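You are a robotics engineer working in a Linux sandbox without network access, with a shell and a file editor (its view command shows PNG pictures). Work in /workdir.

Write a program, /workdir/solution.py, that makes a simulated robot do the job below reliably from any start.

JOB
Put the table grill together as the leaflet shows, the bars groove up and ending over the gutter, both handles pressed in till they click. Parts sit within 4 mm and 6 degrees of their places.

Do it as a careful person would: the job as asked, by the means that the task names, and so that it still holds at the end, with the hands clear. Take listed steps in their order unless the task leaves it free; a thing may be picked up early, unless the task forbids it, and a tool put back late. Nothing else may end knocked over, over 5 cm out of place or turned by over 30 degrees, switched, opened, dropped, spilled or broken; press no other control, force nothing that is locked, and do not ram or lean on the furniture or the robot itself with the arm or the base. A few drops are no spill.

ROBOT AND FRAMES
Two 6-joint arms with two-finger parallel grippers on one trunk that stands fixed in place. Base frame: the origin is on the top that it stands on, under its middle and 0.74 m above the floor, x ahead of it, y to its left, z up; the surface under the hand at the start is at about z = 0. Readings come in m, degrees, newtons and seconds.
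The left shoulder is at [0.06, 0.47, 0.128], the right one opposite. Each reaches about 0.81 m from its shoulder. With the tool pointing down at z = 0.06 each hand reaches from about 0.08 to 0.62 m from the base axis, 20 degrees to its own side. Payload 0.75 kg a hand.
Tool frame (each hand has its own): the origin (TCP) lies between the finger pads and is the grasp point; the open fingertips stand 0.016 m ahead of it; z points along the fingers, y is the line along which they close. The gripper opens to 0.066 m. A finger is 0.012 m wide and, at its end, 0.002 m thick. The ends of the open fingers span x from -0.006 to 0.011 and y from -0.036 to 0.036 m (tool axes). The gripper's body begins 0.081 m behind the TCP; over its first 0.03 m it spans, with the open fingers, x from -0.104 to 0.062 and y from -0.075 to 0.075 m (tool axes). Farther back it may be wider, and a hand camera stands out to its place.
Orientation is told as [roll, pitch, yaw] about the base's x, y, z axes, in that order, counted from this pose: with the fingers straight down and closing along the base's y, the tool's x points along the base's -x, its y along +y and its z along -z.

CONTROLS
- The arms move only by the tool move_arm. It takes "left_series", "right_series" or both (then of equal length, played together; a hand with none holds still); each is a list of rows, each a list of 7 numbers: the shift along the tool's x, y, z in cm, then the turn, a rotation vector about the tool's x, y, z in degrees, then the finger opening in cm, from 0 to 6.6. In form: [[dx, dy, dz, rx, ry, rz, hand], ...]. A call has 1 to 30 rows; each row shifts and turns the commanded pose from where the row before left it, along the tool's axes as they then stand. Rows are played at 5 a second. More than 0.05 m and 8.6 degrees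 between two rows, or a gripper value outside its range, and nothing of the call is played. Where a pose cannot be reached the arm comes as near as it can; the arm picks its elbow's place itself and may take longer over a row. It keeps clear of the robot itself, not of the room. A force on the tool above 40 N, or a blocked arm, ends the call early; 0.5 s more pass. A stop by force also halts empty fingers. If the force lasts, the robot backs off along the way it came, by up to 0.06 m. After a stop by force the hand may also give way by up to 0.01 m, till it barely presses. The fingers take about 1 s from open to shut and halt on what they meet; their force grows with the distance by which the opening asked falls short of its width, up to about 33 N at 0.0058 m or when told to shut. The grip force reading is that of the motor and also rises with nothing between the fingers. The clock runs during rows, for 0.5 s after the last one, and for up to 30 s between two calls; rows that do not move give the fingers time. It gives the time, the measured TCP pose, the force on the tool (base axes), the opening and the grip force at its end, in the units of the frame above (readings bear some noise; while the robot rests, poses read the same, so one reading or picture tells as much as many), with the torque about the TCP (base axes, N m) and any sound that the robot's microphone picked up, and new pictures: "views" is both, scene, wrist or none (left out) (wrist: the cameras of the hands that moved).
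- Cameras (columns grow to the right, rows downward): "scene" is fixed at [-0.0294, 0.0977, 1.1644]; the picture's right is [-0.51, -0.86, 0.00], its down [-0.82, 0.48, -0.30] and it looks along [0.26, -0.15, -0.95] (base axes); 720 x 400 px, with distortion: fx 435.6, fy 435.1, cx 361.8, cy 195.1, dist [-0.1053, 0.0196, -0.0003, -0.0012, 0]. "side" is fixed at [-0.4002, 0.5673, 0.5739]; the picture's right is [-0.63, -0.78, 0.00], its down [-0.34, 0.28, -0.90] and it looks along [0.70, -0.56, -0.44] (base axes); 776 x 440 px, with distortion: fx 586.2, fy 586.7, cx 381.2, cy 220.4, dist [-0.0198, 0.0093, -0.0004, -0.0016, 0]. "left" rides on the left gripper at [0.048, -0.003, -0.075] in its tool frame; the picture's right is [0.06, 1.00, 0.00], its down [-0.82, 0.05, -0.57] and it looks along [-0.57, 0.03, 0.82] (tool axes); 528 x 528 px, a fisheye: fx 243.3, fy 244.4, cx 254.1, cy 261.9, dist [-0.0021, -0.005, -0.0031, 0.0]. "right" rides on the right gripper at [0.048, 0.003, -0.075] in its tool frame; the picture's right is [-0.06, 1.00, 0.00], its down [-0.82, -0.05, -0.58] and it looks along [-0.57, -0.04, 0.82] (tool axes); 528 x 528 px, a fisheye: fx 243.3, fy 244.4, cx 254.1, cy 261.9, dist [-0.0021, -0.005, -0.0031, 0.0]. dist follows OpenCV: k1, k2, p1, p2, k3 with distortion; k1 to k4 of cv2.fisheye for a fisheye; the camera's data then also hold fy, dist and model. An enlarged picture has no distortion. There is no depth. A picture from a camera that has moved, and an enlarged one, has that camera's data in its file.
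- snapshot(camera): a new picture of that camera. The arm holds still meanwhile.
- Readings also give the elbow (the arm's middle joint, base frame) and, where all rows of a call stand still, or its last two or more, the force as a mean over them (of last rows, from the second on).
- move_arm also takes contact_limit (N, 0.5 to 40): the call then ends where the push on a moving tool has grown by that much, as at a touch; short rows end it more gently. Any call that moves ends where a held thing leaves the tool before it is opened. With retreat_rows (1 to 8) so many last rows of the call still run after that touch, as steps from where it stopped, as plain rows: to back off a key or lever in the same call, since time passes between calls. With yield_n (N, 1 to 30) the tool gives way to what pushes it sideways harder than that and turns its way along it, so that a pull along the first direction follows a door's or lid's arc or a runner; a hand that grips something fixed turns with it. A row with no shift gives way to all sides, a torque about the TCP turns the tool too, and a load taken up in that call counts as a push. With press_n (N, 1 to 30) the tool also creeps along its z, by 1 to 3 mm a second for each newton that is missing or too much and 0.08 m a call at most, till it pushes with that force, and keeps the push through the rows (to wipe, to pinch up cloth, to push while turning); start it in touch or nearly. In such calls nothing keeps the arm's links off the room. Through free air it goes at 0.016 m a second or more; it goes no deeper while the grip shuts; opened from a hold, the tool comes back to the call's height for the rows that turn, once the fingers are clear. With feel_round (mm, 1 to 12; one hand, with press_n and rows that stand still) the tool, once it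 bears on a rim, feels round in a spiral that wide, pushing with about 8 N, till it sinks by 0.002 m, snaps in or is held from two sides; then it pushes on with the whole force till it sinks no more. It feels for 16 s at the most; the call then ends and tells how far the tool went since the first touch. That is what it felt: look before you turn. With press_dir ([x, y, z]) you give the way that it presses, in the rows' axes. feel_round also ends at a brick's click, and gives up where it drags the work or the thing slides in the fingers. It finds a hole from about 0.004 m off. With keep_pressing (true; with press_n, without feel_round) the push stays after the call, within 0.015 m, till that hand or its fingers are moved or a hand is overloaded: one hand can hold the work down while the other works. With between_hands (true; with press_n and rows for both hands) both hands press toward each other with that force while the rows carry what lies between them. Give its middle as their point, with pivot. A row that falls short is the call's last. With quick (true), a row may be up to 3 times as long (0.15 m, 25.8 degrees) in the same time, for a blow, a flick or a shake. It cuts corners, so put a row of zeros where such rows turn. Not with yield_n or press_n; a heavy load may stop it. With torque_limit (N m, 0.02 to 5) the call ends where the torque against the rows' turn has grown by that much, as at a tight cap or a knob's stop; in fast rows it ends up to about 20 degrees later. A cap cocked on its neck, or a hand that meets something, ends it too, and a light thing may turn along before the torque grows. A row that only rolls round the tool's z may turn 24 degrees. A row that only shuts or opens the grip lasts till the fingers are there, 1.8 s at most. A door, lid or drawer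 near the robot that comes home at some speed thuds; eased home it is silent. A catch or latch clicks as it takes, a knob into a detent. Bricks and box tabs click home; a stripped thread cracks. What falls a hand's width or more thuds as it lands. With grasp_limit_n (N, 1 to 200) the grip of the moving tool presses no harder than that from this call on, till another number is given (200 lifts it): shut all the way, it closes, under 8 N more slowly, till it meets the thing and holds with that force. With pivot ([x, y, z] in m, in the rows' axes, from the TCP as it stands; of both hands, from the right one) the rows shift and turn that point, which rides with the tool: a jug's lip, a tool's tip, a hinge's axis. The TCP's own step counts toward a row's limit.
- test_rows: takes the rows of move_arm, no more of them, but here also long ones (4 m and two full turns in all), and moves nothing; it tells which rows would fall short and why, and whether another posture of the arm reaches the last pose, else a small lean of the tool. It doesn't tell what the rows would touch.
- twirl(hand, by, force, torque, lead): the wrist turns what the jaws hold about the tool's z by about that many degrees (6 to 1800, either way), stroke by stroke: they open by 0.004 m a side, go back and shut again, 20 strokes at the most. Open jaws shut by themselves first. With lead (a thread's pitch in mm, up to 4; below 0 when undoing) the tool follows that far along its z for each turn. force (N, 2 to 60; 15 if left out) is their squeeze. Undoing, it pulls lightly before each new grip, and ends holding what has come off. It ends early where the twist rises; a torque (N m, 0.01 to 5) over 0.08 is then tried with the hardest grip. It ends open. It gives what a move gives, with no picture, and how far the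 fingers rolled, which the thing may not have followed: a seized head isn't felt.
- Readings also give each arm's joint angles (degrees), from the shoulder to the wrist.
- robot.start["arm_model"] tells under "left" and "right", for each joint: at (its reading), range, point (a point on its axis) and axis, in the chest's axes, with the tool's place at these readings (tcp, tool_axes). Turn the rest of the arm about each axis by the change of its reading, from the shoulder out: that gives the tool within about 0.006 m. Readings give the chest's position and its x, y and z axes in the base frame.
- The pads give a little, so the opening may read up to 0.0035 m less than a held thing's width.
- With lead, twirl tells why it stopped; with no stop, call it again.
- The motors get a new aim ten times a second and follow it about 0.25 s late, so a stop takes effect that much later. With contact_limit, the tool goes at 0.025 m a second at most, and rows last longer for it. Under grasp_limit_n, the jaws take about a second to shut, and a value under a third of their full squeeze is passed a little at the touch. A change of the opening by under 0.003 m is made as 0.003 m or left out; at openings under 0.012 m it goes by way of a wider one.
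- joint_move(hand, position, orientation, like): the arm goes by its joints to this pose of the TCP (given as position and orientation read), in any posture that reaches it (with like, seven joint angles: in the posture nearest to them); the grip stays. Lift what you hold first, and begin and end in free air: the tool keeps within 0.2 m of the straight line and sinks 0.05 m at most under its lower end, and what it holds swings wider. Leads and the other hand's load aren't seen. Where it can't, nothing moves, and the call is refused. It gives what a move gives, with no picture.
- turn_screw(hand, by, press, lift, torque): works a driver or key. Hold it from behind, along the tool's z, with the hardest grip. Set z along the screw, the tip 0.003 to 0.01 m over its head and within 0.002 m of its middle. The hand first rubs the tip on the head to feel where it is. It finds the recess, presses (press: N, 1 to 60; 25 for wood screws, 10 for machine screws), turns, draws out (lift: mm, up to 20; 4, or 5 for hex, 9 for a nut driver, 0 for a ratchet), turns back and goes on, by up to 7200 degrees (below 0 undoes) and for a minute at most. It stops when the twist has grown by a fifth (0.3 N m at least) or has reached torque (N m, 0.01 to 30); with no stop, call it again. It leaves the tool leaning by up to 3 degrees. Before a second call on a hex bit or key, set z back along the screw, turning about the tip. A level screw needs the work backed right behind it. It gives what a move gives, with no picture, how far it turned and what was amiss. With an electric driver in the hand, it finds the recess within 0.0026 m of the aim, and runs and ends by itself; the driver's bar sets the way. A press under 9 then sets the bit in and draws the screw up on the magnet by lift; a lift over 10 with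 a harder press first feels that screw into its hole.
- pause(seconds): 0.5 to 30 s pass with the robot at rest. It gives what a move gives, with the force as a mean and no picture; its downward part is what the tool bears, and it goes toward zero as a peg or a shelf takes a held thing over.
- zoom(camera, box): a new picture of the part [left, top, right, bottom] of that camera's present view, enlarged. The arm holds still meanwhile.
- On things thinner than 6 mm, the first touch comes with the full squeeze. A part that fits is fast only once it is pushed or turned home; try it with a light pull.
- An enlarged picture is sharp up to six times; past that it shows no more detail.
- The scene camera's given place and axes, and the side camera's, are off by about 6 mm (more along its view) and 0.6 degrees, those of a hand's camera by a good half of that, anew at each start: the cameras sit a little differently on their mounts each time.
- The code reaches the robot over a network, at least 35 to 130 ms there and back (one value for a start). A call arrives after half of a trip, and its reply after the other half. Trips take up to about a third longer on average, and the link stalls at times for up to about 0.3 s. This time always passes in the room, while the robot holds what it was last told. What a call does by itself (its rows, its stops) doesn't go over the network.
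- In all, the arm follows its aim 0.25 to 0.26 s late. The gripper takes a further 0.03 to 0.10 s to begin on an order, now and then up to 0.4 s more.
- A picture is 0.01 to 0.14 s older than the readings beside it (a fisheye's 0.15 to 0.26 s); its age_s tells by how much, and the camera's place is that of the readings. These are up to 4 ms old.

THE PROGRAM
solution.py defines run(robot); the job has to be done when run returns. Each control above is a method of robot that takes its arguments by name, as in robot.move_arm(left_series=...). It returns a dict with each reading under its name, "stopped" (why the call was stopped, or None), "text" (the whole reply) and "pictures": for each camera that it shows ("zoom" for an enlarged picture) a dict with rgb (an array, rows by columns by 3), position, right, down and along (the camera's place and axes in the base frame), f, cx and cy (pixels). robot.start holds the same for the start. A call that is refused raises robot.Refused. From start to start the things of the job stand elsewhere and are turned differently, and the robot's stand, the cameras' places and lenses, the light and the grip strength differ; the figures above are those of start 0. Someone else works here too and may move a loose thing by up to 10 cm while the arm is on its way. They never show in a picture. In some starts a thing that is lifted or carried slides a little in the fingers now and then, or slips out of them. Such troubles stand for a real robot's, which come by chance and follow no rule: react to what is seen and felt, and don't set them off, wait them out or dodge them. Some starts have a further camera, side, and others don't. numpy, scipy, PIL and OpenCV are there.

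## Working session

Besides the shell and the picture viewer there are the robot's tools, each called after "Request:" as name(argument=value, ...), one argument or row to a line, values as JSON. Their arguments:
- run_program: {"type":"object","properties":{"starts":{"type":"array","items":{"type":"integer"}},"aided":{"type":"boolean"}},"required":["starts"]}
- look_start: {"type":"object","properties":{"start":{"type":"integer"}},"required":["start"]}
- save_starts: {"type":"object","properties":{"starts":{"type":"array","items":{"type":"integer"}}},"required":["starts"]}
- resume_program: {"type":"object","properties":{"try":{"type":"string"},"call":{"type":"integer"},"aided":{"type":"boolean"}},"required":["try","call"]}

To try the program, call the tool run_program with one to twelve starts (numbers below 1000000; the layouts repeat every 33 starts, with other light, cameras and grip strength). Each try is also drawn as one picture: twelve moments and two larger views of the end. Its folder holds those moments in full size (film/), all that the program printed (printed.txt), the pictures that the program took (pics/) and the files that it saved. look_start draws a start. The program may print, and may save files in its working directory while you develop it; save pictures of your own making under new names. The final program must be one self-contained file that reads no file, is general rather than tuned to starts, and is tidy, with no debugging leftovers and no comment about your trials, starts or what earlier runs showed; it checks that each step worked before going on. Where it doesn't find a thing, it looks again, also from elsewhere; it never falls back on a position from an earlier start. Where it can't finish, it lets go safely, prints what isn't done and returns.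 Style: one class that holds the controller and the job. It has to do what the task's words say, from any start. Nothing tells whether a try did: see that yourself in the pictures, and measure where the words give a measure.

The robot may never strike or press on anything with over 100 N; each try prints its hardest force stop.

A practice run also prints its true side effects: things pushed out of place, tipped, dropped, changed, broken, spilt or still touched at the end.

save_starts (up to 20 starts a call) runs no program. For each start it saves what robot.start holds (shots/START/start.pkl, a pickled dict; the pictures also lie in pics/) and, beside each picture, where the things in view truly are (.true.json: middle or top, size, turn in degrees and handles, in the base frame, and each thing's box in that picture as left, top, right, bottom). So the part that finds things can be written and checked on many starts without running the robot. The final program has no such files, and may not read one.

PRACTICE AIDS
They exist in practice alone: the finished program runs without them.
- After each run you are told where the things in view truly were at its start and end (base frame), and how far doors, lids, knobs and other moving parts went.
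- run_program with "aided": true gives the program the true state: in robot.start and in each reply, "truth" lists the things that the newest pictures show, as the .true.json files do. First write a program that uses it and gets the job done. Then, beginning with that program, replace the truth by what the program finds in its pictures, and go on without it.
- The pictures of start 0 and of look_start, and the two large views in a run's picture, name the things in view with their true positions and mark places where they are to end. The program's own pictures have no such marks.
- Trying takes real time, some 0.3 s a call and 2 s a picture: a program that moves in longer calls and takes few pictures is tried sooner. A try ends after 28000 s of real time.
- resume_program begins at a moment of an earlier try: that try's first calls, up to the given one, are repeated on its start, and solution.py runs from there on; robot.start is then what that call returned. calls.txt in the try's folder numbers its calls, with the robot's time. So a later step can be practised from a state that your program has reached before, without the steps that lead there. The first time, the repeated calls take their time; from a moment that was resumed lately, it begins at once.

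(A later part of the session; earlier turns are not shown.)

View /workdir/runs/002_start0/film.png

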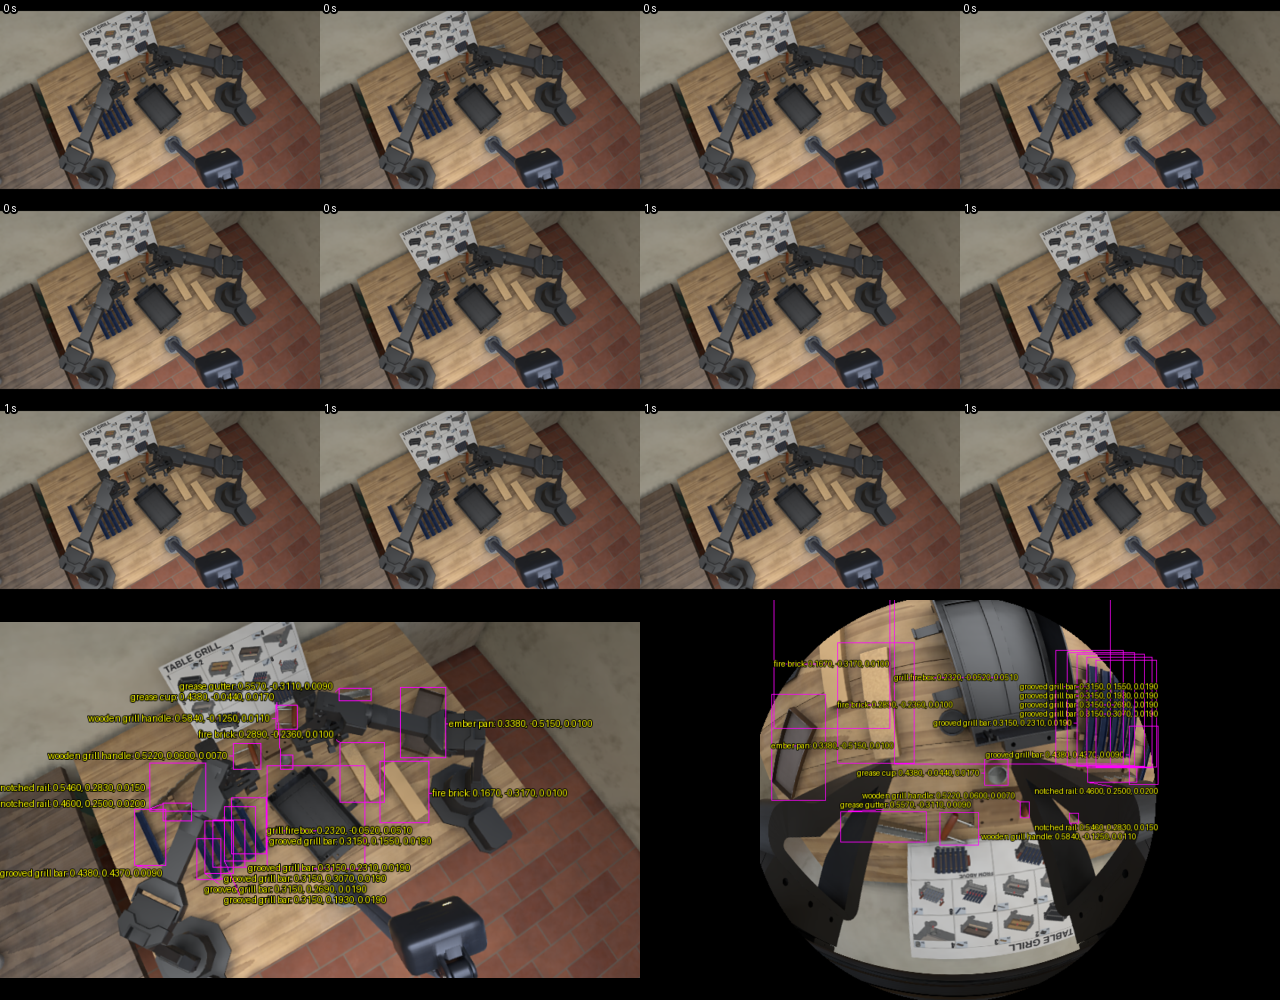

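View /workdir/runs/002_start0/pics/003_zoom.png

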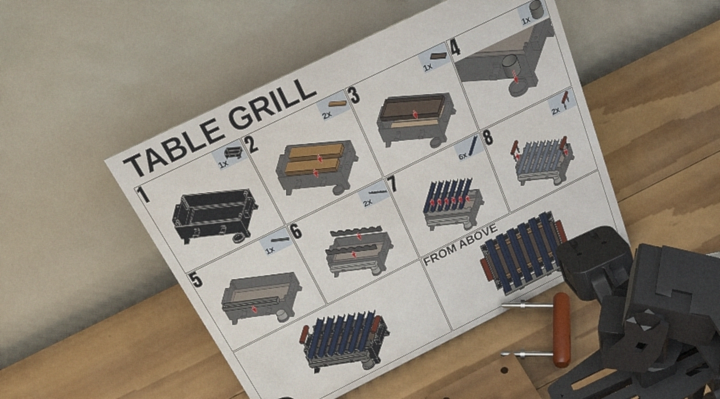

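View /workdir/runs/002_start0/pics/005_zoom.png

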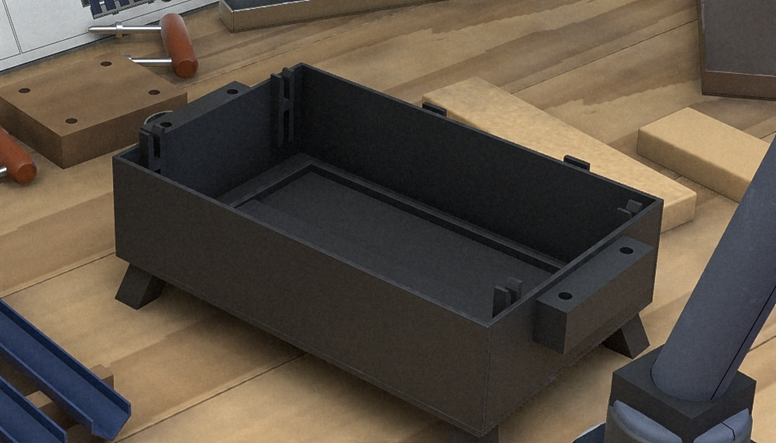

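View /workdir/runs/002_start0/pics/006_zoom.png

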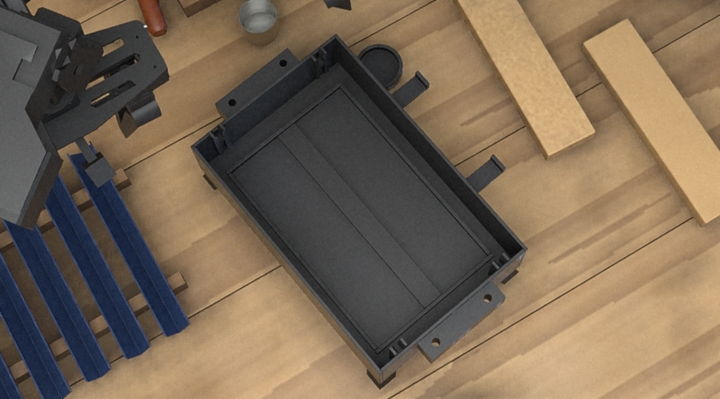

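View /workdir/runs/002_start0/pics/008_zoom.png

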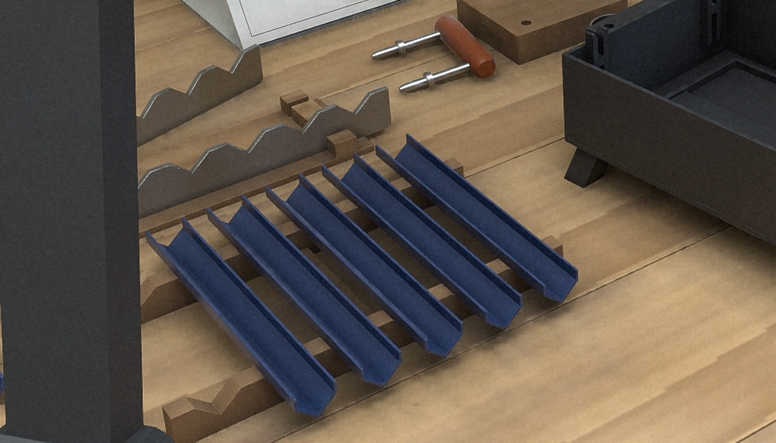

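```bash
cd /workdir; python3 - <<'EOF'
from PIL import Image
import json
for k,rng in enumerate([range(0,6),range(6,12),range(12,18)]):
    im=Image.new('RGB',(1440,1200))
    for i,s in enumerate(rng):
        im.paste(Image.open(f'shots/{s}/pics/000_scene.png'),((i%2)*720,(i//2)*400))
    im.save(f'/tmp/m{k}.png')
for s in range(20):
    seen={}
    for c in ['scene','side','left','right']:
        for t in json.load(open(f'shots/{s}/pics/000_{c}.true.json'))['things']:
            seen[(t['name'],tuple(t['centre']))]=t
    print('start',s)
    for t in seen.values():
        print('   ',t['name'],t['centre'],t['size'],t['yaw'],t['tilt'],t['foot_top_z'])
EOF
```

```text
start 0
    grill firebox [0.232, -0.052, 0.051] [0.286, 0.207, 0.101] 10.0 0 [0.0, 0.101]
    fire brick [0.289, -0.236, 0.01] [0.2, 0.05, 0.02] -3.0 0 [0.0, 0.02]
    fire brick [0.167, -0.317, 0.01] [0.2, 0.05, 0.02] 0.0 0 [0.0, 0.02]
    ember pan [0.338, -0.515, 0.01] [0.239, 0.091, 0.019] -50.0 0 [0.0, 0.019]
    grease cup [0.438, -0.044, 0.017] [0.036, 0.036, 0.034] 95.0 0 [0.0, 0.034]
    grease gutter [0.557, -0.311, 0.009] [0.22, 0.027, 0.018] -108.0 0 [0.0, 0.018]
    notched rail [0.46, 0.25, 0.02] [0.242, 0.004, 0.03] -90.0 0 [0.005, 0.035]
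    notched rail [0.546, 0.283, 0.015] [0.242, 0.004, 0.03] -74.0 0 [0.0, 0.03]
    grooved grill bar [0.438, 0.437, 0.009] [0.024, 0.19, 0.018] -89.0 0 [0.0, 0.018]
    grooved grill bar [0.315, 0.307, 0.019] [0.024, 0.19, 0.018] -90.0 0 [0.01, 0.028]
    grooved grill bar [0.315, 0.269, 0.019] [0.024, 0.19, 0.018] -90.0 0 [0.01, 0.028]
    grooved grill bar [0.315, 0.231, 0.019] [0.024, 0.19, 0.018] -90.0 0 [0.01, 0.028]
    grooved grill bar [0.315, 0.193, 0.019] [0.024, 0.19, 0.018] -90.0 0 [0.01, 0.028]
    grooved grill bar [0.315, 0.155, 0.019] [0.024, 0.19, 0.018] -90.0 0 [0.01, 0.028]
    wooden grill handle [0.522, 0.06, 0.007] [0.019, 0.08, 0.072] 81.0 85 [-0.005, 0.02]
    wooden grill handle [0.584, -0.125, 0.011] [0.019, 0.08, 0.072] -119.0 94 [-0.001, 0.023]
start 1
    grill firebox [0.311, 0.049, 0.051] [0.286, 0.207, 0.101] 178.0 0 [0.0, 0.101]
    fire brick [0.188, -0.161, 0.01] [0.2, 0.05, 0.02] -10.0 0 [0.0, 0.02]
    fire brick [0.416, -0.264, 0.01] [0.2, 0.05, 0.02] -91.0 0 [0.0, 0.02]
    ember pan [0.256, -0.384, 0.01] [0.239, 0.091, 0.019] 78.0 0 [0.0, 0.019]
    grease cup [0.592, -0.317, 0.017] [0.036, 0.036, 0.034] -88.0 0 [0.0, 0.034]
    grease gutter [0.516, -0.212, 0.009] [0.22, 0.027, 0.018] -89.0 0 [0.0, 0.018]
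    notched rail [0.442, 0.314, 0.015] [0.242, 0.004, 0.03] -90.0 0 [0.0, 0.03]
    notched rail [0.51, 0.3, 0.02] [0.242, 0.004, 0.03] -90.0 0 [0.005, 0.035]
    grooved grill bar [0.315, 0.395, 0.019] [0.024, 0.19, 0.018] -90.0 0 [0.01, 0.028]
    grooved grill bar [0.315, 0.357, 0.019] [0.024, 0.19, 0.018] -90.0 0 [0.01, 0.028]
    grooved grill bar [0.315, 0.319, 0.019] [0.024, 0.19, 0.018] -90.0 0 [0.01, 0.028]
    grooved grill bar [0.615, 0.361, 0.009] [0.024, 0.19, 0.018] 16.0 0 [0.0, 0.018]
    grooved grill bar [0.315, 0.243, 0.019] [0.024, 0.19, 0.018] -90.0 0 [0.01, 0.028]
    grooved grill bar [0.315, 0.205, 0.019] [0.024, 0.19, 0.018] -90.0 0 [0.01, 0.028]
    wooden grill handle [0.525, 0.043, 0.04] [0.019, 0.08, 0.072] -90.0 0 [0.004, 0.076]
    wooden grill handle [0.536, 0.103, 0.007] [0.019, 0.08, 0.072] -154.0 85 [-0.005, 0.02]
start 2
    grill firebox [0.267, 0.077, 0.051] [0.286, 0.207, 0.101] -178.0 0 [0.0, 0.101]
    fire brick [0.383, -0.112, 0.01] [0.2, 0.05, 0.02] 2.0 0 [0.0, 0.02]
    fire brick [0.307, -0.185, 0.01] [0.2, 0.05, 0.02] 2.0 0 [0.0, 0.02]
    ember pan [0.179, -0.295, 0.01] [0.239, 0.091, 0.019] -178.0 0 [0.0, 0.019]
    grease cup [0.48, 0.019, 0.017] [0.036, 0.036, 0.034] -44.0 0 [0.0, 0.034]
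    grease gutter [0.48, -0.297, 0.009] [0.22, 0.027, 0.018] -176.0 0 [0.0, 0.018]
    notched rail [0.426, 0.392, 0.002] [0.242, 0.004, 0.03] -90.0 90 [0.0, 0.004]
    notched rail [0.51, 0.4, 0.02] [0.242, 0.004, 0.03] -90.0 0 [0.005, 0.035]
    grooved grill bar [0.259, 0.59, 0.009] [0.024, 0.19, 0.018] -163.0 0 [0.0, 0.018]
    grooved grill bar [0.315, 0.457, 0.019] [0.024, 0.19, 0.018] -90.0 0 [0.01, 0.028]
    grooved grill bar [0.315, 0.419, 0.019] [0.024, 0.19, 0.018] -90.0 0 [0.01, 0.028]
    grooved grill bar [0.571, 0.363, 0.009] [0.024, 0.19, 0.018] 15.0 0 [0.0, 0.018]
    grooved grill bar [0.315, 0.343, 0.019] [0.024, 0.19, 0.018] -90.0 0 [0.01, 0.028]
    grooved grill bar [0.315, 0.305, 0.019] [0.024, 0.19, 0.018] -90.0 0 [0.01, 0.028]
    wooden grill handle [0.525, 0.231, 0.007] [0.019, 0.08, 0.072] 91.0 85 [-0.005, 0.02]
    wooden grill handle [0.555, 0.021, 0.007] [0.019, 0.08, 0.072] 177.0 85 [-0.005, 0.02]
start 3
    grill firebox [0.2, 0.061, 0.051] [0.286, 0.207, 0.101] -97.0 0 [0.0, 0.101]
    fire brick [0.299, -0.15, 0.01] [0.2, 0.05, 0.02] 1.0 0 [0.0, 0.02]
    fire brick [0.317, -0.253, 0.01] [0.2, 0.05, 0.02] 9.0 0 [0.0, 0.02]
    ember pan [0.313, -0.42, 0.01] [0.239, 0.091, 0.019] 20.0 0 [0.0, 0.019]
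    grease cup [0.589, -0.034, 0.017] [0.036, 0.036, 0.034] 95.0 0 [0.0, 0.034]
    grease gutter [0.495, -0.168, 0.009] [0.22, 0.027, 0.018] -108.0 0 [0.0, 0.018]
    notched rail [0.438, 0.342, 0.015] [0.242, 0.004, 0.03] -89.0 0 [0.0, 0.03]
    notched rail [0.51, 0.35, 0.02] [0.242, 0.004, 0.03] -90.0 0 [0.005, 0.035]
    grooved grill bar [0.315, 0.445, 0.019] [0.024, 0.19, 0.018] -90.0 0 [0.01, 0.028]
    grooved grill bar [0.326, 0.569, 0.009] [0.024, 0.19, 0.018] -89.0 0 [0.0, 0.018]
    grooved grill bar [0.315, 0.369, 0.019] [0.024, 0.19, 0.018] -90.0 0 [0.01, 0.028]
    grooved grill bar [0.315, 0.331, 0.019] [0.024, 0.19, 0.018] -90.0 0 [0.01, 0.028]
    grooved grill bar [0.315, 0.293, 0.019] [0.024, 0.19, 0.018] -90.0 0 [0.01, 0.028]
    grooved grill bar [0.315, 0.255, 0.019] [0.024, 0.19, 0.018] -90.0 0 [0.01, 0.028]
    wooden grill handle [0.384, 0.135, 0.007] [0.019, 0.08, 0.072] -170.0 85 [-0.005, 0.02]
    wooden grill handle [0.568, 0.202, 0.007] [0.019, 0.08, 0.072] 167.0 85 [-0.005, 0.02]
start 4
    grill firebox [0.33, 0.029, 0.051] [0.286, 0.207, 0.101] -88.0 0 [0.0, 0.101]
    fire brick [0.34, -0.19, 0.01] [0.2, 0.05, 0.02] 2.0 0 [0.0, 0.02]
    fire brick [0.337, -0.284, 0.01] [0.2, 0.05, 0.02] -12.0 0 [0.0, 0.02]
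    ember pan [0.358, -0.478, 0.01] [0.239, 0.091, 0.019] 69.0 0 [0.0, 0.019]
    grease cup [0.58, -0.268, 0.017] [0.036, 0.036, 0.034] 99.0 0 [0.0, 0.034]
    grease gutter [0.5, -0.196, 0.009] [0.22, 0.027, 0.018] 92.0 0 [0.0, 0.018]
    notched rail [0.46, 0.3, 0.02] [0.242, 0.004, 0.03] -90.0 0 [0.005, 0.035]
    notched rail [0.549, 0.313, 0.015] [0.242, 0.004, 0.03] -99.0 0 [0.0, 0.03]
    grooved grill bar [0.347, 0.448, 0.007] [0.024, 0.19, 0.018] -48.0 41 [-0.008, 0.021]
    grooved grill bar [0.315, 0.357, 0.019] [0.024, 0.19, 0.018] -90.0 0 [0.01, 0.028]
    grooved grill bar [0.315, 0.319, 0.019] [0.024, 0.19, 0.018] -90.0 0 [0.01, 0.028]
    grooved grill bar [0.315, 0.281, 0.019] [0.024, 0.19, 0.018] -90.0 0 [0.01, 0.028]
    grooved grill bar [0.315, 0.243, 0.019] [0.024, 0.19, 0.018] -90.0 0 [0.01, 0.028]
    grooved grill bar [0.315, 0.205, 0.019] [0.024, 0.19, 0.018] -90.0 0 [0.01, 0.028]
    wooden grill handle [0.525, 0.043, 0.04] [0.019, 0.08, 0.072] -90.0 0 [0.004, 0.076]
    wooden grill handle [0.548, 0.131, 0.007] [0.019, 0.08, 0.072] 19.0 85 [-0.005, 0.02]
start 5
    grill firebox [0.339, -0.1, 0.051] [0.286, 0.207, 0.101] -95.0 0 [0.0, 0.101]
    fire brick [0.287, -0.298, 0.01] [0.2, 0.05, 0.02] -3.0 0 [0.0, 0.02]
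    fire brick [0.32, -0.382, 0.01] [0.2, 0.05, 0.02] 0.0 0 [0.0, 0.02]
    ember pan [0.324, -0.518, 0.01] [0.239, 0.091, 0.019] -19.0 0 [0.0, 0.019]
    grease cup [0.523, -0.453, 0.017] [0.036, 0.036, 0.034] 19.0 0 [0.0, 0.034]
    grease gutter [0.533, -0.299, 0.009] [0.22, 0.027, 0.018] -81.0 0 [0.0, 0.018]
    notched rail [0.46, 0.2, 0.02] [0.242, 0.004, 0.03] -90.0 0 [0.005, 0.035]
    notched rail [0.51, 0.2, 0.02] [0.242, 0.004, 0.03] -90.0 0 [0.005, 0.035]
    grooved grill bar [0.315, 0.295, 0.019] [0.024, 0.19, 0.018] -90.0 0 [0.01, 0.028]
    grooved grill bar [0.262, 0.39, 0.009] [0.024, 0.19, 0.018] 85.0 0 [0.0, 0.018]
    grooved grill bar [0.315, 0.219, 0.019] [0.024, 0.19, 0.018] -90.0 0 [0.01, 0.028]
    grooved grill bar [0.315, 0.181, 0.019] [0.024, 0.19, 0.018] -90.0 0 [0.01, 0.028]
    grooved grill bar [0.315, 0.143, 0.019] [0.024, 0.19, 0.018] -90.0 0 [0.01, 0.028]
    grooved grill bar [0.655, 0.25, 0.009] [0.024, 0.19, 0.018] 23.0 0 [0.0, 0.018]
    wooden grill handle [0.552, -0.004, 0.007] [0.019, 0.08, 0.072] -175.0 85 [-0.005, 0.02]
    wooden grill handle [0.567, -0.202, 0.007] [0.019, 0.08, 0.072] -91.0 85 [-0.005, 0.02]
start 6
    grill firebox [0.349, 0.102, 0.051] [0.286, 0.207, 0.101] -85.0 0 [0.0, 0.101]
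    fire brick [0.32, -0.1, 0.01] [0.2, 0.05, 0.02] 0.0 0 [0.0, 0.02]
    fire brick [0.371, -0.179, 0.01] [0.2, 0.05, 0.02] 0.0 0 [0.0, 0.02]
    ember pan [0.281, -0.335, 0.01] [0.239, 0.091, 0.019] -1.0 0 [0.0, 0.019]
    grease cup [0.609, -0.169, 0.017] [0.036, 0.036, 0.034] -54.0 0 [0.0, 0.034]
    grease gutter [0.543, -0.139, 0.009] [0.22, 0.027, 0.018] -87.0 0 [0.0, 0.018]
    notched rail [0.46, 0.4, 0.02] [0.242, 0.004, 0.03] -90.0 0 [0.005, 0.035]
    notched rail [0.564, 0.385, 0.015] [0.242, 0.004, 0.03] -83.0 0 [0.0, 0.03]
    grooved grill bar [0.315, 0.495, 0.019] [0.024, 0.19, 0.018] -90.0 0 [0.01, 0.028]
    grooved grill bar [0.315, 0.457, 0.019] [0.024, 0.19, 0.018] -90.0 0 [0.01, 0.028]
    grooved grill bar [0.315, 0.419, 0.019] [0.024, 0.19, 0.018] -90.0 0 [0.01, 0.028]
    grooved grill bar [0.315, 0.381, 0.019] [0.024, 0.19, 0.018] -90.0 0 [0.01, 0.028]
    grooved grill bar [0.315, 0.343, 0.019] [0.024, 0.19, 0.018] -90.0 0 [0.01, 0.028]
    grooved grill bar [0.315, 0.305, 0.019] [0.024, 0.19, 0.018] -90.0 0 [0.01, 0.028]
    wooden grill handle [0.526, 0.011, 0.007] [0.019, 0.08, 0.072] -13.0 85 [-0.005, 0.02]
    wooden grill handle [0.525, 0.21, 0.007] [0.019, 0.08, 0.072] -86.0 85 [-0.005, 0.02]
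start 7
    grill firebox [0.233, 0.093, 0.051] [0.286, 0.207, 0.101] -16.0 0 [0.0, 0.101]
    fire brick [0.321, -0.091, 0.01] [0.2, 0.05, 0.02] 0.0 0 [0.0, 0.02]
    fire brick [0.24, -0.193, 0.01] [0.2, 0.05, 0.02] 10.0 0 [0.0, 0.02]
    ember pan [0.291, -0.379, 0.01] [0.239, 0.091, 0.019] -165.0 0 [0.0, 0.019]
    grease cup [0.469, -0.064, 0.017] [0.036, 0.036, 0.034] 74.0 0 [0.0, 0.034]
    grease gutter [0.502, -0.216, 0.009] [0.22, 0.027, 0.018] -64.0 0 [0.0, 0.018]
    notched rail [0.46, 0.4, 0.02] [0.242, 0.004, 0.03] -90.0 0 [0.005, 0.035]
    notched rail [0.51, 0.4, 0.02] [0.242, 0.004, 0.03] -90.0 0 [0.005, 0.035]
    grooved grill bar [0.388, 0.618, 0.009] [0.024, 0.19, 0.018] -56.0 0 [0.0, 0.018]
    grooved grill bar [0.315, 0.457, 0.019] [0.024, 0.19, 0.018] -90.0 0 [0.01, 0.028]
    grooved grill bar [0.315, 0.419, 0.019] [0.024, 0.19, 0.018] -90.0 0 [0.01, 0.028]
    grooved grill bar [0.315, 0.381, 0.019] [0.024, 0.19, 0.018] -90.0 0 [0.01, 0.028]
    grooved grill bar [0.315, 0.343, 0.019] [0.024, 0.19, 0.018] -90.0 0 [0.01, 0.028]
    grooved grill bar [0.569, 0.35, 0.009] [0.024, 0.19, 0.018] 5.0 0 [0.0, 0.018]
    wooden grill handle [0.565, -0.011, 0.007] [0.019, 0.08, 0.072] 12.0 85 [-0.005, 0.02]
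    wooden grill handle [0.459, 0.226, 0.007] [0.019, 0.08, 0.072] 170.0 85 [-0.005, 0.02]
start 8
    grill firebox [0.233, 0.04, 0.051] [0.286, 0.207, 0.101] -86.0 0 [0.0, 0.101]
    fire brick [0.27, -0.15, 0.01] [0.2, 0.05, 0.02] 0.0 0 [0.0, 0.02]
    fire brick [0.148, -0.224, 0.01] [0.2, 0.05, 0.02] -4.0 0 [0.0, 0.02]
    ember pan [0.299, -0.377, 0.01] [0.239, 0.091, 0.019] -161.0 0 [0.0, 0.019]
    grease cup [0.662, -0.119, 0.017] [0.036, 0.036, 0.034] 37.0 0 [0.0, 0.034]
    grease gutter [0.497, -0.194, 0.009] [0.22, 0.027, 0.018] -92.0 0 [0.0, 0.018]
    notched rail [0.4, 0.362, 0.02] [0.242, 0.004, 0.03] -84.0 0 [0.005, 0.035]
    notched rail [0.487, 0.366, 0.015] [0.242, 0.004, 0.03] -85.0 0 [0.0, 0.03]
    grooved grill bar [0.239, 0.526, 0.007] [0.024, 0.19, 0.018] -115.0 41 [-0.008, 0.021]
    grooved grill bar [0.265, 0.407, 0.019] [0.024, 0.19, 0.018] -90.0 0 [0.01, 0.028]
    grooved grill bar [0.265, 0.369, 0.019] [0.024, 0.19, 0.018] -90.0 0 [0.01, 0.028]
    grooved grill bar [0.265, 0.331, 0.019] [0.024, 0.19, 0.018] -90.0 0 [0.01, 0.028]
    grooved grill bar [0.265, 0.293, 0.019] [0.024, 0.19, 0.018] -90.0 0 [0.01, 0.028]
    grooved grill bar [0.265, 0.255, 0.019] [0.024, 0.19, 0.018] -90.0 0 [0.01, 0.028]
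    wooden grill handle [0.414, 0.144, 0.007] [0.019, 0.08, 0.072] -130.0 85 [-0.005, 0.02]
    wooden grill handle [0.432, -0.026, 0.007] [0.019, 0.08, 0.072] 162.0 85 [-0.005, 0.02]
start 9
    grill firebox [0.299, 0.013, 0.051] [0.286, 0.207, 0.101] 171.0 0 [0.0, 0.101]
    fire brick [0.215, -0.205, 0.01] [0.2, 0.05, 0.02] 2.0 0 [0.0, 0.02]
    fire brick [0.324, -0.294, 0.01] [0.2, 0.05, 0.02] 0.0 0 [0.0, 0.02]
    ember pan [0.389, -0.408, 0.01] [0.239, 0.091, 0.019] -9.0 0 [0.0, 0.019]
    grease cup [0.443, -0.186, 0.017] [0.036, 0.036, 0.034] -148.0 0 [0.0, 0.034]
    grease gutter [0.555, -0.179, 0.009] [0.22, 0.027, 0.018] 106.0 0 [0.0, 0.018]
    notched rail [0.44, 0.287, 0.015] [0.242, 0.004, 0.03] -89.0 0 [0.0, 0.03]
    notched rail [0.51, 0.3, 0.02] [0.242, 0.004, 0.03] -90.0 0 [0.005, 0.035]
    grooved grill bar [0.453, 0.504, 0.009] [0.024, 0.19, 0.018] -66.0 0 [0.0, 0.018]
    grooved grill bar [0.315, 0.357, 0.019] [0.024, 0.19, 0.018] -90.0 0 [0.01, 0.028]
    grooved grill bar [0.315, 0.319, 0.019] [0.024, 0.19, 0.018] -90.0 0 [0.01, 0.028]
    grooved grill bar [0.315, 0.281, 0.019] [0.024, 0.19, 0.018] -90.0 0 [0.01, 0.028]
    grooved grill bar [0.315, 0.243, 0.019] [0.024, 0.19, 0.018] -90.0 0 [0.01, 0.028]
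    grooved grill bar [0.315, 0.205, 0.019] [0.024, 0.19, 0.018] -90.0 0 [0.01, 0.028]
    wooden grill handle [0.613, 0.237, 0.008] [0.019, 0.08, 0.072] -80.0 87 [-0.004, 0.02]
    wooden grill handle [0.575, 0.373, 0.007] [0.019, 0.08, 0.072] -93.0 85 [-0.005, 0.02]
start 10
    grill firebox [0.237, 0.066, 0.051] [0.286, 0.207, 0.101] 1.0 0 [0.0, 0.101]
    fire brick [0.327, -0.096, 0.01] [0.2, 0.05, 0.02] -6.0 0 [0.0, 0.02]
    fire brick [0.325, -0.174, 0.01] [0.2, 0.05, 0.02] 2.0 0 [0.0, 0.02]
    ember pan [0.432, -0.35, 0.01] [0.239, 0.091, 0.019] -87.0 0 [0.0, 0.019]
    grease cup [0.603, -0.167, 0.017] [0.036, 0.036, 0.034] 30.0 0 [0.0, 0.034]
    grease gutter [0.536, -0.163, 0.009] [0.22, 0.027, 0.018] -94.0 0 [0.0, 0.018]
    notched rail [0.46, 0.4, 0.02] [0.242, 0.004, 0.03] -90.0 0 [0.005, 0.035]
    notched rail [0.51, 0.4, 0.02] [0.242, 0.004, 0.03] -90.0 0 [0.005, 0.035]
    grooved grill bar [0.315, 0.495, 0.019] [0.024, 0.19, 0.018] -90.0 0 [0.01, 0.028]
    grooved grill bar [0.315, 0.457, 0.019] [0.024, 0.19, 0.018] -90.0 0 [0.01, 0.028]
    grooved grill bar [0.315, 0.419, 0.019] [0.024, 0.19, 0.018] -90.0 0 [0.01, 0.028]
    grooved grill bar [0.576, 0.401, 0.009] [0.024, 0.19, 0.018] -177.0 0 [0.0, 0.018]
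    grooved grill bar [0.315, 0.343, 0.019] [0.024, 0.19, 0.018] -90.0 0 [0.01, 0.028]
    grooved grill bar [0.315, 0.305, 0.019] [0.024, 0.19, 0.018] -90.0 0 [0.01, 0.028]
    wooden grill handle [0.532, 0.215, 0.007] [0.019, 0.08, 0.072] -89.0 85 [-0.005, 0.02]
    wooden grill handle [0.576, 0.012, 0.007] [0.019, 0.08, 0.072] -179.0 85 [-0.005, 0.02]
start 11
    grill firebox [0.344, -0.038, 0.051] [0.286, 0.207, 0.101] -92.0 0 [0.0, 0.101]
    fire brick [0.292, -0.243, 0.01] [0.2, 0.05, 0.02] 0.0 0 [0.0, 0.02]
    fire brick [0.235, -0.328, 0.01] [0.2, 0.05, 0.02] -5.0 0 [0.0, 0.02]
    ember pan [0.323, -0.488, 0.01] [0.239, 0.091, 0.019] -143.0 0 [0.0, 0.019]
    grease cup [0.498, -0.244, 0.017] [0.036, 0.036, 0.034] -169.0 0 [0.0, 0.034]
    grease gutter [0.636, -0.309, 0.009] [0.22, 0.027, 0.018] -176.0 0 [0.0, 0.018]
    notched rail [0.46, 0.25, 0.02] [0.242, 0.004, 0.03] -90.0 0 [0.005, 0.035]
    notched rail [0.541, 0.257, 0.015] [0.242, 0.004, 0.03] -95.0 0 [0.0, 0.03]
    grooved grill bar [0.315, 0.345, 0.019] [0.024, 0.19, 0.018] -90.0 0 [0.01, 0.028]
    grooved grill bar [0.331, 0.437, 0.009] [0.024, 0.19, 0.018] 72.0 0 [0.0, 0.018]
    grooved grill bar [0.315, 0.269, 0.019] [0.024, 0.19, 0.018] -90.0 0 [0.01, 0.028]
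    grooved grill bar [0.315, 0.231, 0.019] [0.024, 0.19, 0.018] -90.0 0 [0.01, 0.028]
    grooved grill bar [0.315, 0.193, 0.019] [0.024, 0.19, 0.018] -90.0 0 [0.01, 0.028]
    grooved grill bar [0.315, 0.155, 0.019] [0.024, 0.19, 0.018] -90.0 0 [0.01, 0.028]
    wooden grill handle [0.53, 0.07, 0.007] [0.019, 0.08, 0.072] -94.0 85 [-0.005, 0.02]
    wooden grill handle [0.51, -0.164, 0.007] [0.019, 0.08, 0.072] -103.0 85 [-0.005, 0.02]
start 12
    grill firebox [0.266, 0.028, 0.051] [0.286, 0.207, 0.101] 1.0 0 [0.0, 0.101]
    fire brick [0.36, -0.161, 0.01] [0.2, 0.05, 0.02] 0.0 0 [0.0, 0.02]
    fire brick [0.286, -0.235, 0.01] [0.2, 0.05, 0.02] -3.0 0 [0.0, 0.02]
    ember pan [0.411, -0.418, 0.01] [0.239, 0.091, 0.019] -78.0 0 [0.0, 0.019]
    grease cup [0.553, -0.041, 0.017] [0.036, 0.036, 0.034] 38.0 0 [0.0, 0.034]
    grease gutter [0.544, -0.228, 0.009] [0.22, 0.027, 0.018] -85.0 0 [0.0, 0.018]
    notched rail [0.433, 0.376, 0.015] [0.242, 0.004, 0.03] -93.0 0 [0.0, 0.03]
    notched rail [0.51, 0.35, 0.02] [0.242, 0.004, 0.03] -90.0 0 [0.005, 0.035]
    grooved grill bar [0.592, 0.41, 0.009] [0.024, 0.19, 0.018] 16.0 0 [0.0, 0.018]
    grooved grill bar [0.226, 0.489, 0.009] [0.024, 0.19, 0.018] 146.0 0 [0.0, 0.018]
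    grooved grill bar [0.315, 0.369, 0.019] [0.024, 0.19, 0.018] -90.0 0 [0.01, 0.028]
    grooved grill bar [0.315, 0.331, 0.019] [0.024, 0.19, 0.018] -90.0 0 [0.01, 0.028]
    grooved grill bar [0.422, 0.175, 0.009] [0.024, 0.19, 0.018] 92.0 0 [0.0, 0.018]
    grooved grill bar [0.315, 0.255, 0.019] [0.024, 0.19, 0.018] -90.0 0 [0.01, 0.028]
    wooden grill handle [0.525, 0.093, 0.04] [0.019, 0.08, 0.072] -90.0 0 [0.004, 0.076]
    wooden grill handle [0.6, 0.072, 0.016] [0.019, 0.08, 0.072] 180.0 66 [-0.007, 0.04]
start 13
    grill firebox [0.244, 0.003, 0.051] [0.286, 0.207, 0.101] -96.0 0 [0.0, 0.101]
    fire brick [0.228, -0.205, 0.01] [0.2, 0.05, 0.02] -3.0 0 [0.0, 0.02]
    fire brick [0.261, -0.286, 0.01] [0.2, 0.05, 0.02] 5.0 0 [0.0, 0.02]
    ember pan [0.287, -0.431, 0.01] [0.239, 0.091, 0.019] -178.0 0 [0.0, 0.019]
    grease cup [0.401, -0.319, 0.017] [0.036, 0.036, 0.034] 175.0 0 [0.0, 0.034]
    grease gutter [0.476, -0.277, 0.009] [0.22, 0.027, 0.018] -98.0 0 [0.0, 0.018]
    notched rail [0.41, 0.3, 0.02] [0.242, 0.004, 0.03] -90.0 0 [0.005, 0.035]
    notched rail [0.486, 0.3, 0.015] [0.242, 0.004, 0.03] -93.0 0 [0.0, 0.03]
    grooved grill bar [0.265, 0.395, 0.019] [0.024, 0.19, 0.018] -90.0 0 [0.01, 0.028]
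    grooved grill bar [0.265, 0.357, 0.019] [0.024, 0.19, 0.018] -90.0 0 [0.01, 0.028]
    grooved grill bar [0.368, 0.5, 0.009] [0.024, 0.19, 0.018] 87.0 0 [0.0, 0.018]
    grooved grill bar [0.265, 0.281, 0.019] [0.024, 0.19, 0.018] -90.0 0 [0.01, 0.028]
    grooved grill bar [0.265, 0.243, 0.019] [0.024, 0.19, 0.018] -90.0 0 [0.01, 0.028]
    grooved grill bar [0.536, 0.239, 0.007] [0.024, 0.19, 0.018] 0.0 41 [-0.008, 0.021]
    wooden grill handle [0.435, 0.055, 0.02] [0.019, 0.08, 0.072] -29.0 59 [-0.007, 0.046]
    wooden grill handle [0.527, -0.102, 0.007] [0.019, 0.08, 0.072] 178.0 85 [-0.005, 0.02]
start 14
    grill firebox [0.354, 0.006, 0.051] [0.286, 0.207, 0.101] -85.0 0 [0.0, 0.101]
    fire brick [0.229, -0.21, 0.01] [0.2, 0.05, 0.02] -1.0 0 [0.0, 0.02]
    fire brick [0.332, -0.297, 0.01] [0.2, 0.05, 0.02] 1.0 0 [0.0, 0.02]
    ember pan [0.369, -0.415, 0.01] [0.239, 0.091, 0.019] 10.0 0 [0.0, 0.019]
    grease cup [0.434, -0.207, 0.017] [0.036, 0.036, 0.034] -1.0 0 [0.0, 0.034]
    grease gutter [0.524, -0.217, 0.009] [0.22, 0.027, 0.018] -89.0 0 [0.0, 0.018]
    notched rail [0.46, 0.3, 0.02] [0.242, 0.004, 0.03] -90.0 0 [0.005, 0.035]
    notched rail [0.51, 0.3, 0.02] [0.242, 0.004, 0.03] -90.0 0 [0.005, 0.035]
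    grooved grill bar [0.315, 0.395, 0.019] [0.024, 0.19, 0.018] -90.0 0 [0.01, 0.028]
    grooved grill bar [0.315, 0.357, 0.019] [0.024, 0.19, 0.018] -90.0 0 [0.01, 0.028]
    grooved grill bar [0.315, 0.319, 0.019] [0.024, 0.19, 0.018] -90.0 0 [0.01, 0.028]
    grooved grill bar [0.288, 0.483, 0.009] [0.024, 0.19, 0.018] -86.0 0 [0.0, 0.018]
    grooved grill bar [0.315, 0.243, 0.019] [0.024, 0.19, 0.018] -90.0 0 [0.01, 0.028]
    grooved grill bar [0.315, 0.205, 0.019] [0.024, 0.19, 0.018] -90.0 0 [0.01, 0.028]
    wooden grill handle [0.57, 0.237, 0.007] [0.019, 0.08, 0.072] 82.0 85 [-0.005, 0.02]
    wooden grill handle [0.525, -0.023, 0.04] [0.019, 0.08, 0.072] -90.0 0 [0.004, 0.076]
start 15
    grill firebox [0.325, -0.043, 0.051] [0.286, 0.207, 0.101] -86.0 0 [0.0, 0.101]
    fire brick [0.241, -0.252, 0.01] [0.2, 0.05, 0.02] -173.0 0 [0.0, 0.02]
    fire brick [0.26, -0.338, 0.01] [0.2, 0.05, 0.02] 3.0 0 [0.0, 0.02]
    ember pan [0.289, -0.509, 0.01] [0.239, 0.091, 0.019] -49.0 0 [0.0, 0.019]
    grease cup [0.43, -0.319, 0.017] [0.036, 0.036, 0.034] 147.0 0 [0.0, 0.034]
    grease gutter [0.522, -0.285, 0.009] [0.22, 0.027, 0.018] -90.0 0 [0.0, 0.018]
    notched rail [0.46, 0.25, 0.02] [0.242, 0.004, 0.03] -90.0 0 [0.005, 0.035]
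    notched rail [0.532, 0.237, 0.015] [0.242, 0.004, 0.03] -90.0 0 [0.0, 0.03]
    grooved grill bar [0.315, 0.345, 0.019] [0.024, 0.19, 0.018] -90.0 0 [0.01, 0.028]
    grooved grill bar [0.315, 0.307, 0.019] [0.024, 0.19, 0.018] -90.0 0 [0.01, 0.028]
    grooved grill bar [0.315, 0.269, 0.019] [0.024, 0.19, 0.018] -90.0 0 [0.01, 0.028]
    grooved grill bar [0.315, 0.231, 0.019] [0.024, 0.19, 0.018] -90.0 0 [0.01, 0.028]
    grooved grill bar [0.247, 0.412, 0.009] [0.024, 0.19, 0.018] -81.0 0 [0.0, 0.018]
    grooved grill bar [0.315, 0.155, 0.019] [0.024, 0.19, 0.018] -90.0 0 [0.01, 0.028]
    wooden grill handle [0.628, -0.336, 0.007] [0.019, 0.08, 0.072] 86.0 85 [-0.005, 0.02]
    wooden grill handle [0.51, -0.119, 0.036] [0.019, 0.08, 0.072] 138.0 0 [0.0, 0.072]
start 16
    grill firebox [0.347, -0.005, 0.051] [0.286, 0.207, 0.101] -97.0 0 [0.0, 0.101]
    fire brick [0.32, -0.2, 0.01] [0.2, 0.05, 0.02] 0.0 0 [0.0, 0.02]
    fire brick [0.212, -0.28, 0.01] [0.2, 0.05, 0.02] -5.0 0 [0.0, 0.02]
    ember pan [0.319, -0.436, 0.01] [0.239, 0.091, 0.019] -174.0 0 [0.0, 0.019]
    grease cup [0.588, -0.397, 0.017] [0.036, 0.036, 0.034] -55.0 0 [0.0, 0.034]
    grease gutter [0.586, -0.296, 0.009] [0.22, 0.027, 0.018] -179.0 0 [0.0, 0.018]
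    notched rail [0.46, 0.3, 0.02] [0.242, 0.004, 0.03] -90.0 0 [0.005, 0.035]
    notched rail [0.51, 0.3, 0.02] [0.242, 0.004, 0.03] -90.0 0 [0.005, 0.035]
    grooved grill bar [0.246, 0.5, 0.009] [0.024, 0.19, 0.018] -10.0 0 [0.0, 0.018]
    grooved grill bar [0.315, 0.357, 0.019] [0.024, 0.19, 0.018] -90.0 0 [0.01, 0.028]
    grooved grill bar [0.315, 0.319, 0.019] [0.024, 0.19, 0.018] -90.0 0 [0.01, 0.028]
    grooved grill bar [0.315, 0.281, 0.019] [0.024, 0.19, 0.018] -90.0 0 [0.01, 0.028]
    grooved grill bar [0.315, 0.243, 0.019] [0.024, 0.19, 0.018] -90.0 0 [0.01, 0.028]
    grooved grill bar [0.629, 0.367, 0.009] [0.024, 0.19, 0.018] -157.0 0 [0.0, 0.018]
    wooden grill handle [0.561, -0.223, 0.007] [0.019, 0.08, 0.072] -5.0 85 [-0.005, 0.02]
    wooden grill handle [0.466, -0.107, 0.007] [0.019, 0.08, 0.072] -124.0 85 [-0.005, 0.02]
start 17
    grill firebox [0.287, 0.062, 0.051] [0.286, 0.207, 0.101] -90.0 0 [0.0, 0.101]
    fire brick [0.205, -0.152, 0.01] [0.2, 0.05, 0.02] 0.0 0 [0.0, 0.02]
    fire brick [0.31, -0.256, 0.01] [0.2, 0.05, 0.02] 2.0 0 [0.0, 0.02]
    ember pan [0.371, -0.393, 0.01] [0.239, 0.091, 0.019] 169.0 0 [0.0, 0.019]
    grease cup [0.595, -0.195, 0.017] [0.036, 0.036, 0.034] -104.0 0 [0.0, 0.034]
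    grease gutter [0.471, -0.177, 0.009] [0.22, 0.027, 0.018] -96.0 0 [0.0, 0.018]
    notched rail [0.41, 0.35, 0.02] [0.242, 0.004, 0.03] -90.0 0 [0.005, 0.035]
    notched rail [0.484, 0.343, 0.015] [0.242, 0.004, 0.03] -93.0 0 [0.0, 0.03]
    grooved grill bar [0.265, 0.445, 0.019] [0.024, 0.19, 0.018] -90.0 0 [0.01, 0.028]
    grooved grill bar [0.265, 0.407, 0.019] [0.024, 0.19, 0.018] -90.0 0 [0.01, 0.028]
    grooved grill bar [0.311, 0.539, 0.009] [0.024, 0.19, 0.018] -102.0 0 [0.0, 0.018]
    grooved grill bar [0.265, 0.331, 0.019] [0.024, 0.19, 0.018] -90.0 0 [0.01, 0.028]
    grooved grill bar [0.265, 0.293, 0.019] [0.024, 0.19, 0.018] -90.0 0 [0.01, 0.028]
    grooved grill bar [0.265, 0.255, 0.019] [0.024, 0.19, 0.018] -90.0 0 [0.01, 0.028]
    wooden grill handle [0.379, -0.152, 0.007] [0.019, 0.08, 0.072] -112.0 85 [-0.005, 0.02]
    wooden grill handle [0.433, 0.025, 0.025] [0.019, 0.08, 0.072] -166.0 70 [0.003, 0.046]
start 18
    grill firebox [0.267, -0.047, 0.051] [0.286, 0.207, 0.101] 180.0 0 [0.0, 0.101]
    fire brick [0.242, -0.247, 0.01] [0.2, 0.05, 0.02] 157.0 0 [0.0, 0.02]
    fire brick [0.291, -0.389, 0.01] [0.2, 0.05, 0.02] -19.0 0 [0.0, 0.02]
    ember pan [0.292, -0.52, 0.01] [0.239, 0.091, 0.019] -6.0 0 [0.0, 0.019]
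    grease cup [0.515, -0.2, 0.017] [0.036, 0.036, 0.034] -43.0 0 [0.0, 0.034]
    grease gutter [0.505, -0.362, 0.009] [0.22, 0.027, 0.018] -110.0 0 [0.0, 0.018]
    notched rail [0.46, 0.2, 0.02] [0.242, 0.004, 0.03] -90.0 0 [0.005, 0.035]
    notched rail [0.509, 0.216, 0.02] [0.242, 0.004, 0.03] -90.0 0 [0.005, 0.035]
    grooved grill bar [0.3, 0.414, 0.009] [0.024, 0.19, 0.018] -95.0 0 [0.0, 0.018]
    grooved grill bar [0.315, 0.257, 0.019] [0.024, 0.19, 0.018] -90.0 0 [0.01, 0.028]
    grooved grill bar [0.315, 0.219, 0.019] [0.024, 0.19, 0.018] -90.0 0 [0.01, 0.028]
    grooved grill bar [0.315, 0.181, 0.019] [0.024, 0.19, 0.018] -90.0 0 [0.01, 0.028]
    grooved grill bar [0.315, 0.143, 0.019] [0.024, 0.19, 0.018] -90.0 0 [0.01, 0.028]
    grooved grill bar [0.315, 0.105, 0.019] [0.024, 0.19, 0.018] -90.0 0 [0.01, 0.028]
    wooden grill handle [0.577, 0.194, 0.007] [0.019, 0.08, 0.072] 114.0 85 [-0.005, 0.02]
    wooden grill handle [0.505, -0.007, 0.007] [0.019, 0.08, 0.072] -85.0 85 [-0.005, 0.02]
start 19
    grill firebox [0.327, 0.116, 0.051] [0.286, 0.207, 0.101] 88.0 0 [0.0, 0.101]
    fire brick [0.316, -0.082, 0.01] [0.2, 0.05, 0.02] 0.0 0 [0.0, 0.02]
    fire brick [0.316, -0.221, 0.01] [0.2, 0.05, 0.02] 12.0 0 [0.0, 0.02]
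    ember pan [0.389, -0.399, 0.01] [0.239, 0.091, 0.019] -152.0 0 [0.0, 0.019]
    grease cup [0.56, -0.023, 0.017] [0.036, 0.036, 0.034] -88.0 0 [0.0, 0.034]
    grease gutter [0.493, -0.115, 0.009] [0.22, 0.027, 0.018] -100.0 0 [0.0, 0.018]
    notched rail [0.46, 0.4, 0.02] [0.242, 0.004, 0.03] -90.0 0 [0.005, 0.035]
    notched rail [0.51, 0.4, 0.02] [0.242, 0.004, 0.03] -90.0 0 [0.005, 0.035]
    grooved grill bar [0.315, 0.495, 0.019] [0.024, 0.19, 0.018] -90.0 0 [0.01, 0.028]
    grooved grill bar [0.315, 0.457, 0.019] [0.024, 0.19, 0.018] -90.0 0 [0.01, 0.028]
    grooved grill bar [0.215, 0.586, 0.009] [0.024, 0.19, 0.018] 105.0 0 [0.0, 0.018]
    grooved grill bar [0.315, 0.381, 0.019] [0.024, 0.19, 0.018] -90.0 0 [0.01, 0.028]
    grooved grill bar [0.315, 0.343, 0.019] [0.024, 0.19, 0.018] -90.0 0 [0.01, 0.028]
    grooved grill bar [0.594, 0.43, 0.009] [0.024, 0.19, 0.018] -21.0 0 [0.0, 0.018]
    wooden grill handle [0.596, -0.178, 0.007] [0.019, 0.08, 0.072] -126.0 85 [-0.005, 0.02]
    wooden grill handle [0.6, 0.153, 0.016] [0.019, 0.08, 0.072] 180.0 66 [-0.007, 0.04]
```

View /tmp/m0.png

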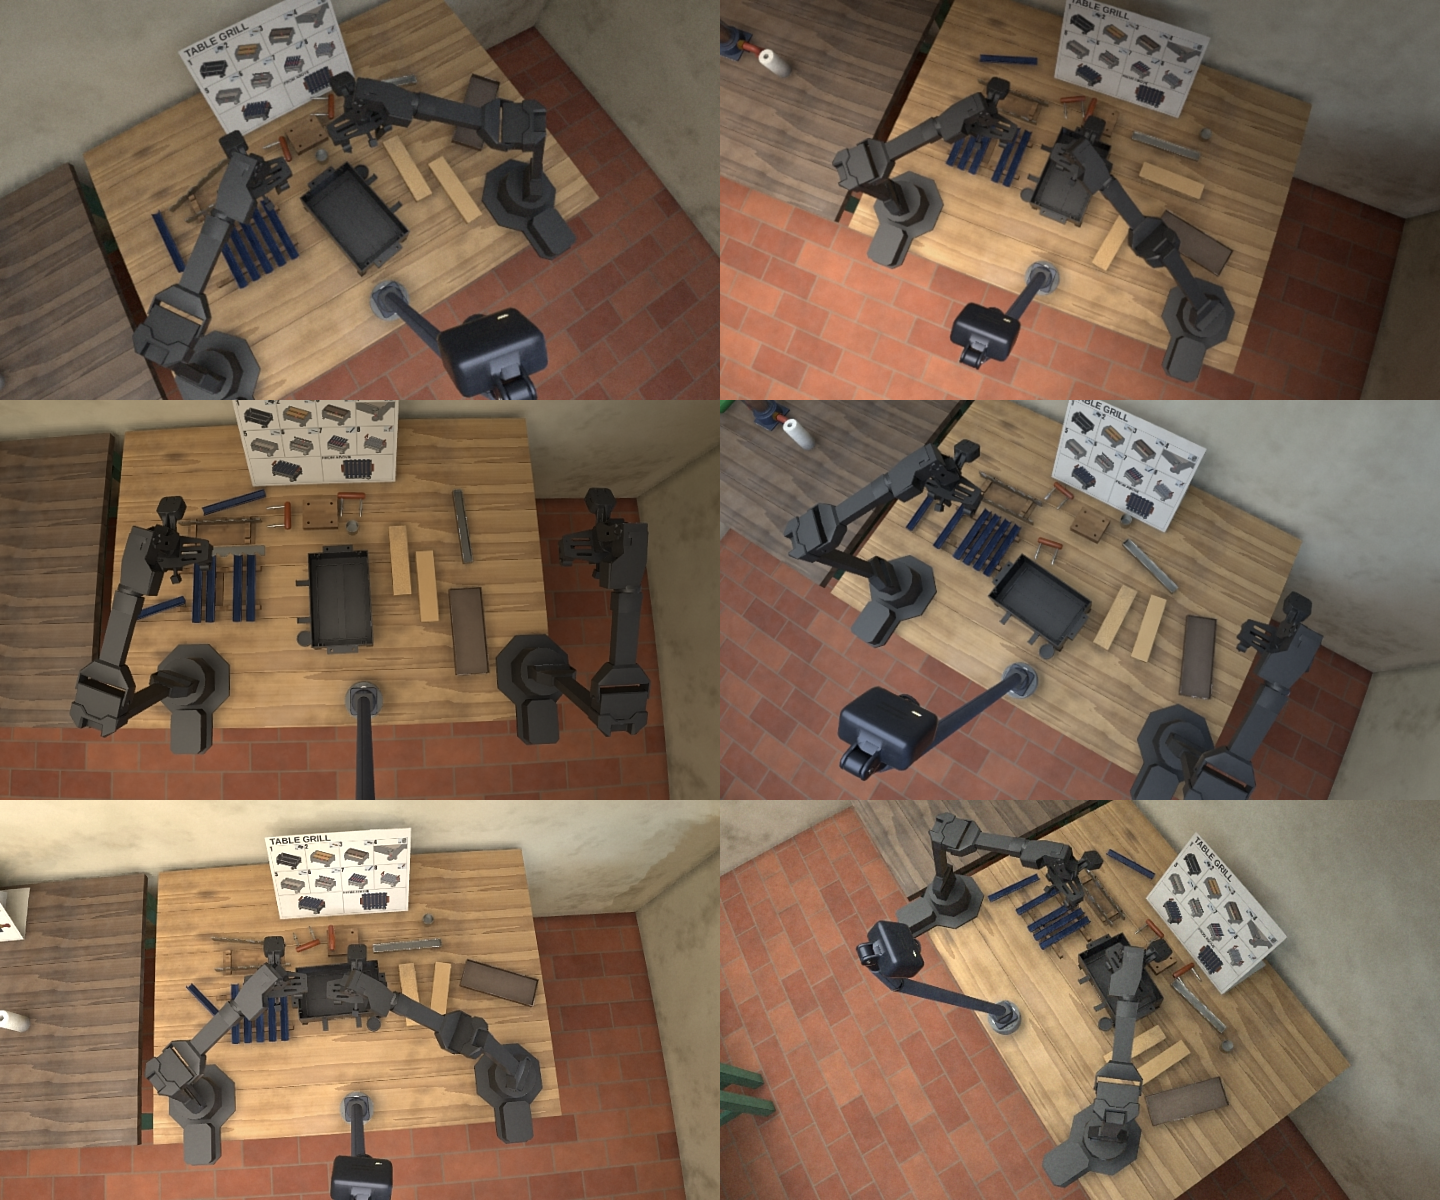

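```bash
cd /workdir; cat > solution.py <<'EOF'
import numpy as np
from PIL import Image
def run(robot):
    for cam,box in [('scene',[185,35,275,85]),('scene',[250,0,340,50]),('scene',[200,75,290,125]),('scene',[255,35,345,85]),('scene',[260,60,350,110]),
       ('side',[300,70,380,160]),('side',[290,130,380,200]),('side',[330,200,420,260]),('side',[420,240,510,300]),('side',[360,165,460,215]),('side',[500,165,600,230]),('side',[255,205,345,260]),
       ('scene',[330,150,420,200]),('scene',[335,215,425,270]),('scene',[290,160,370,205])]:
        r=robot.zoom(camera=cam,box=box)
        print(r['text'])
EOF
```

```text
(no output)
```

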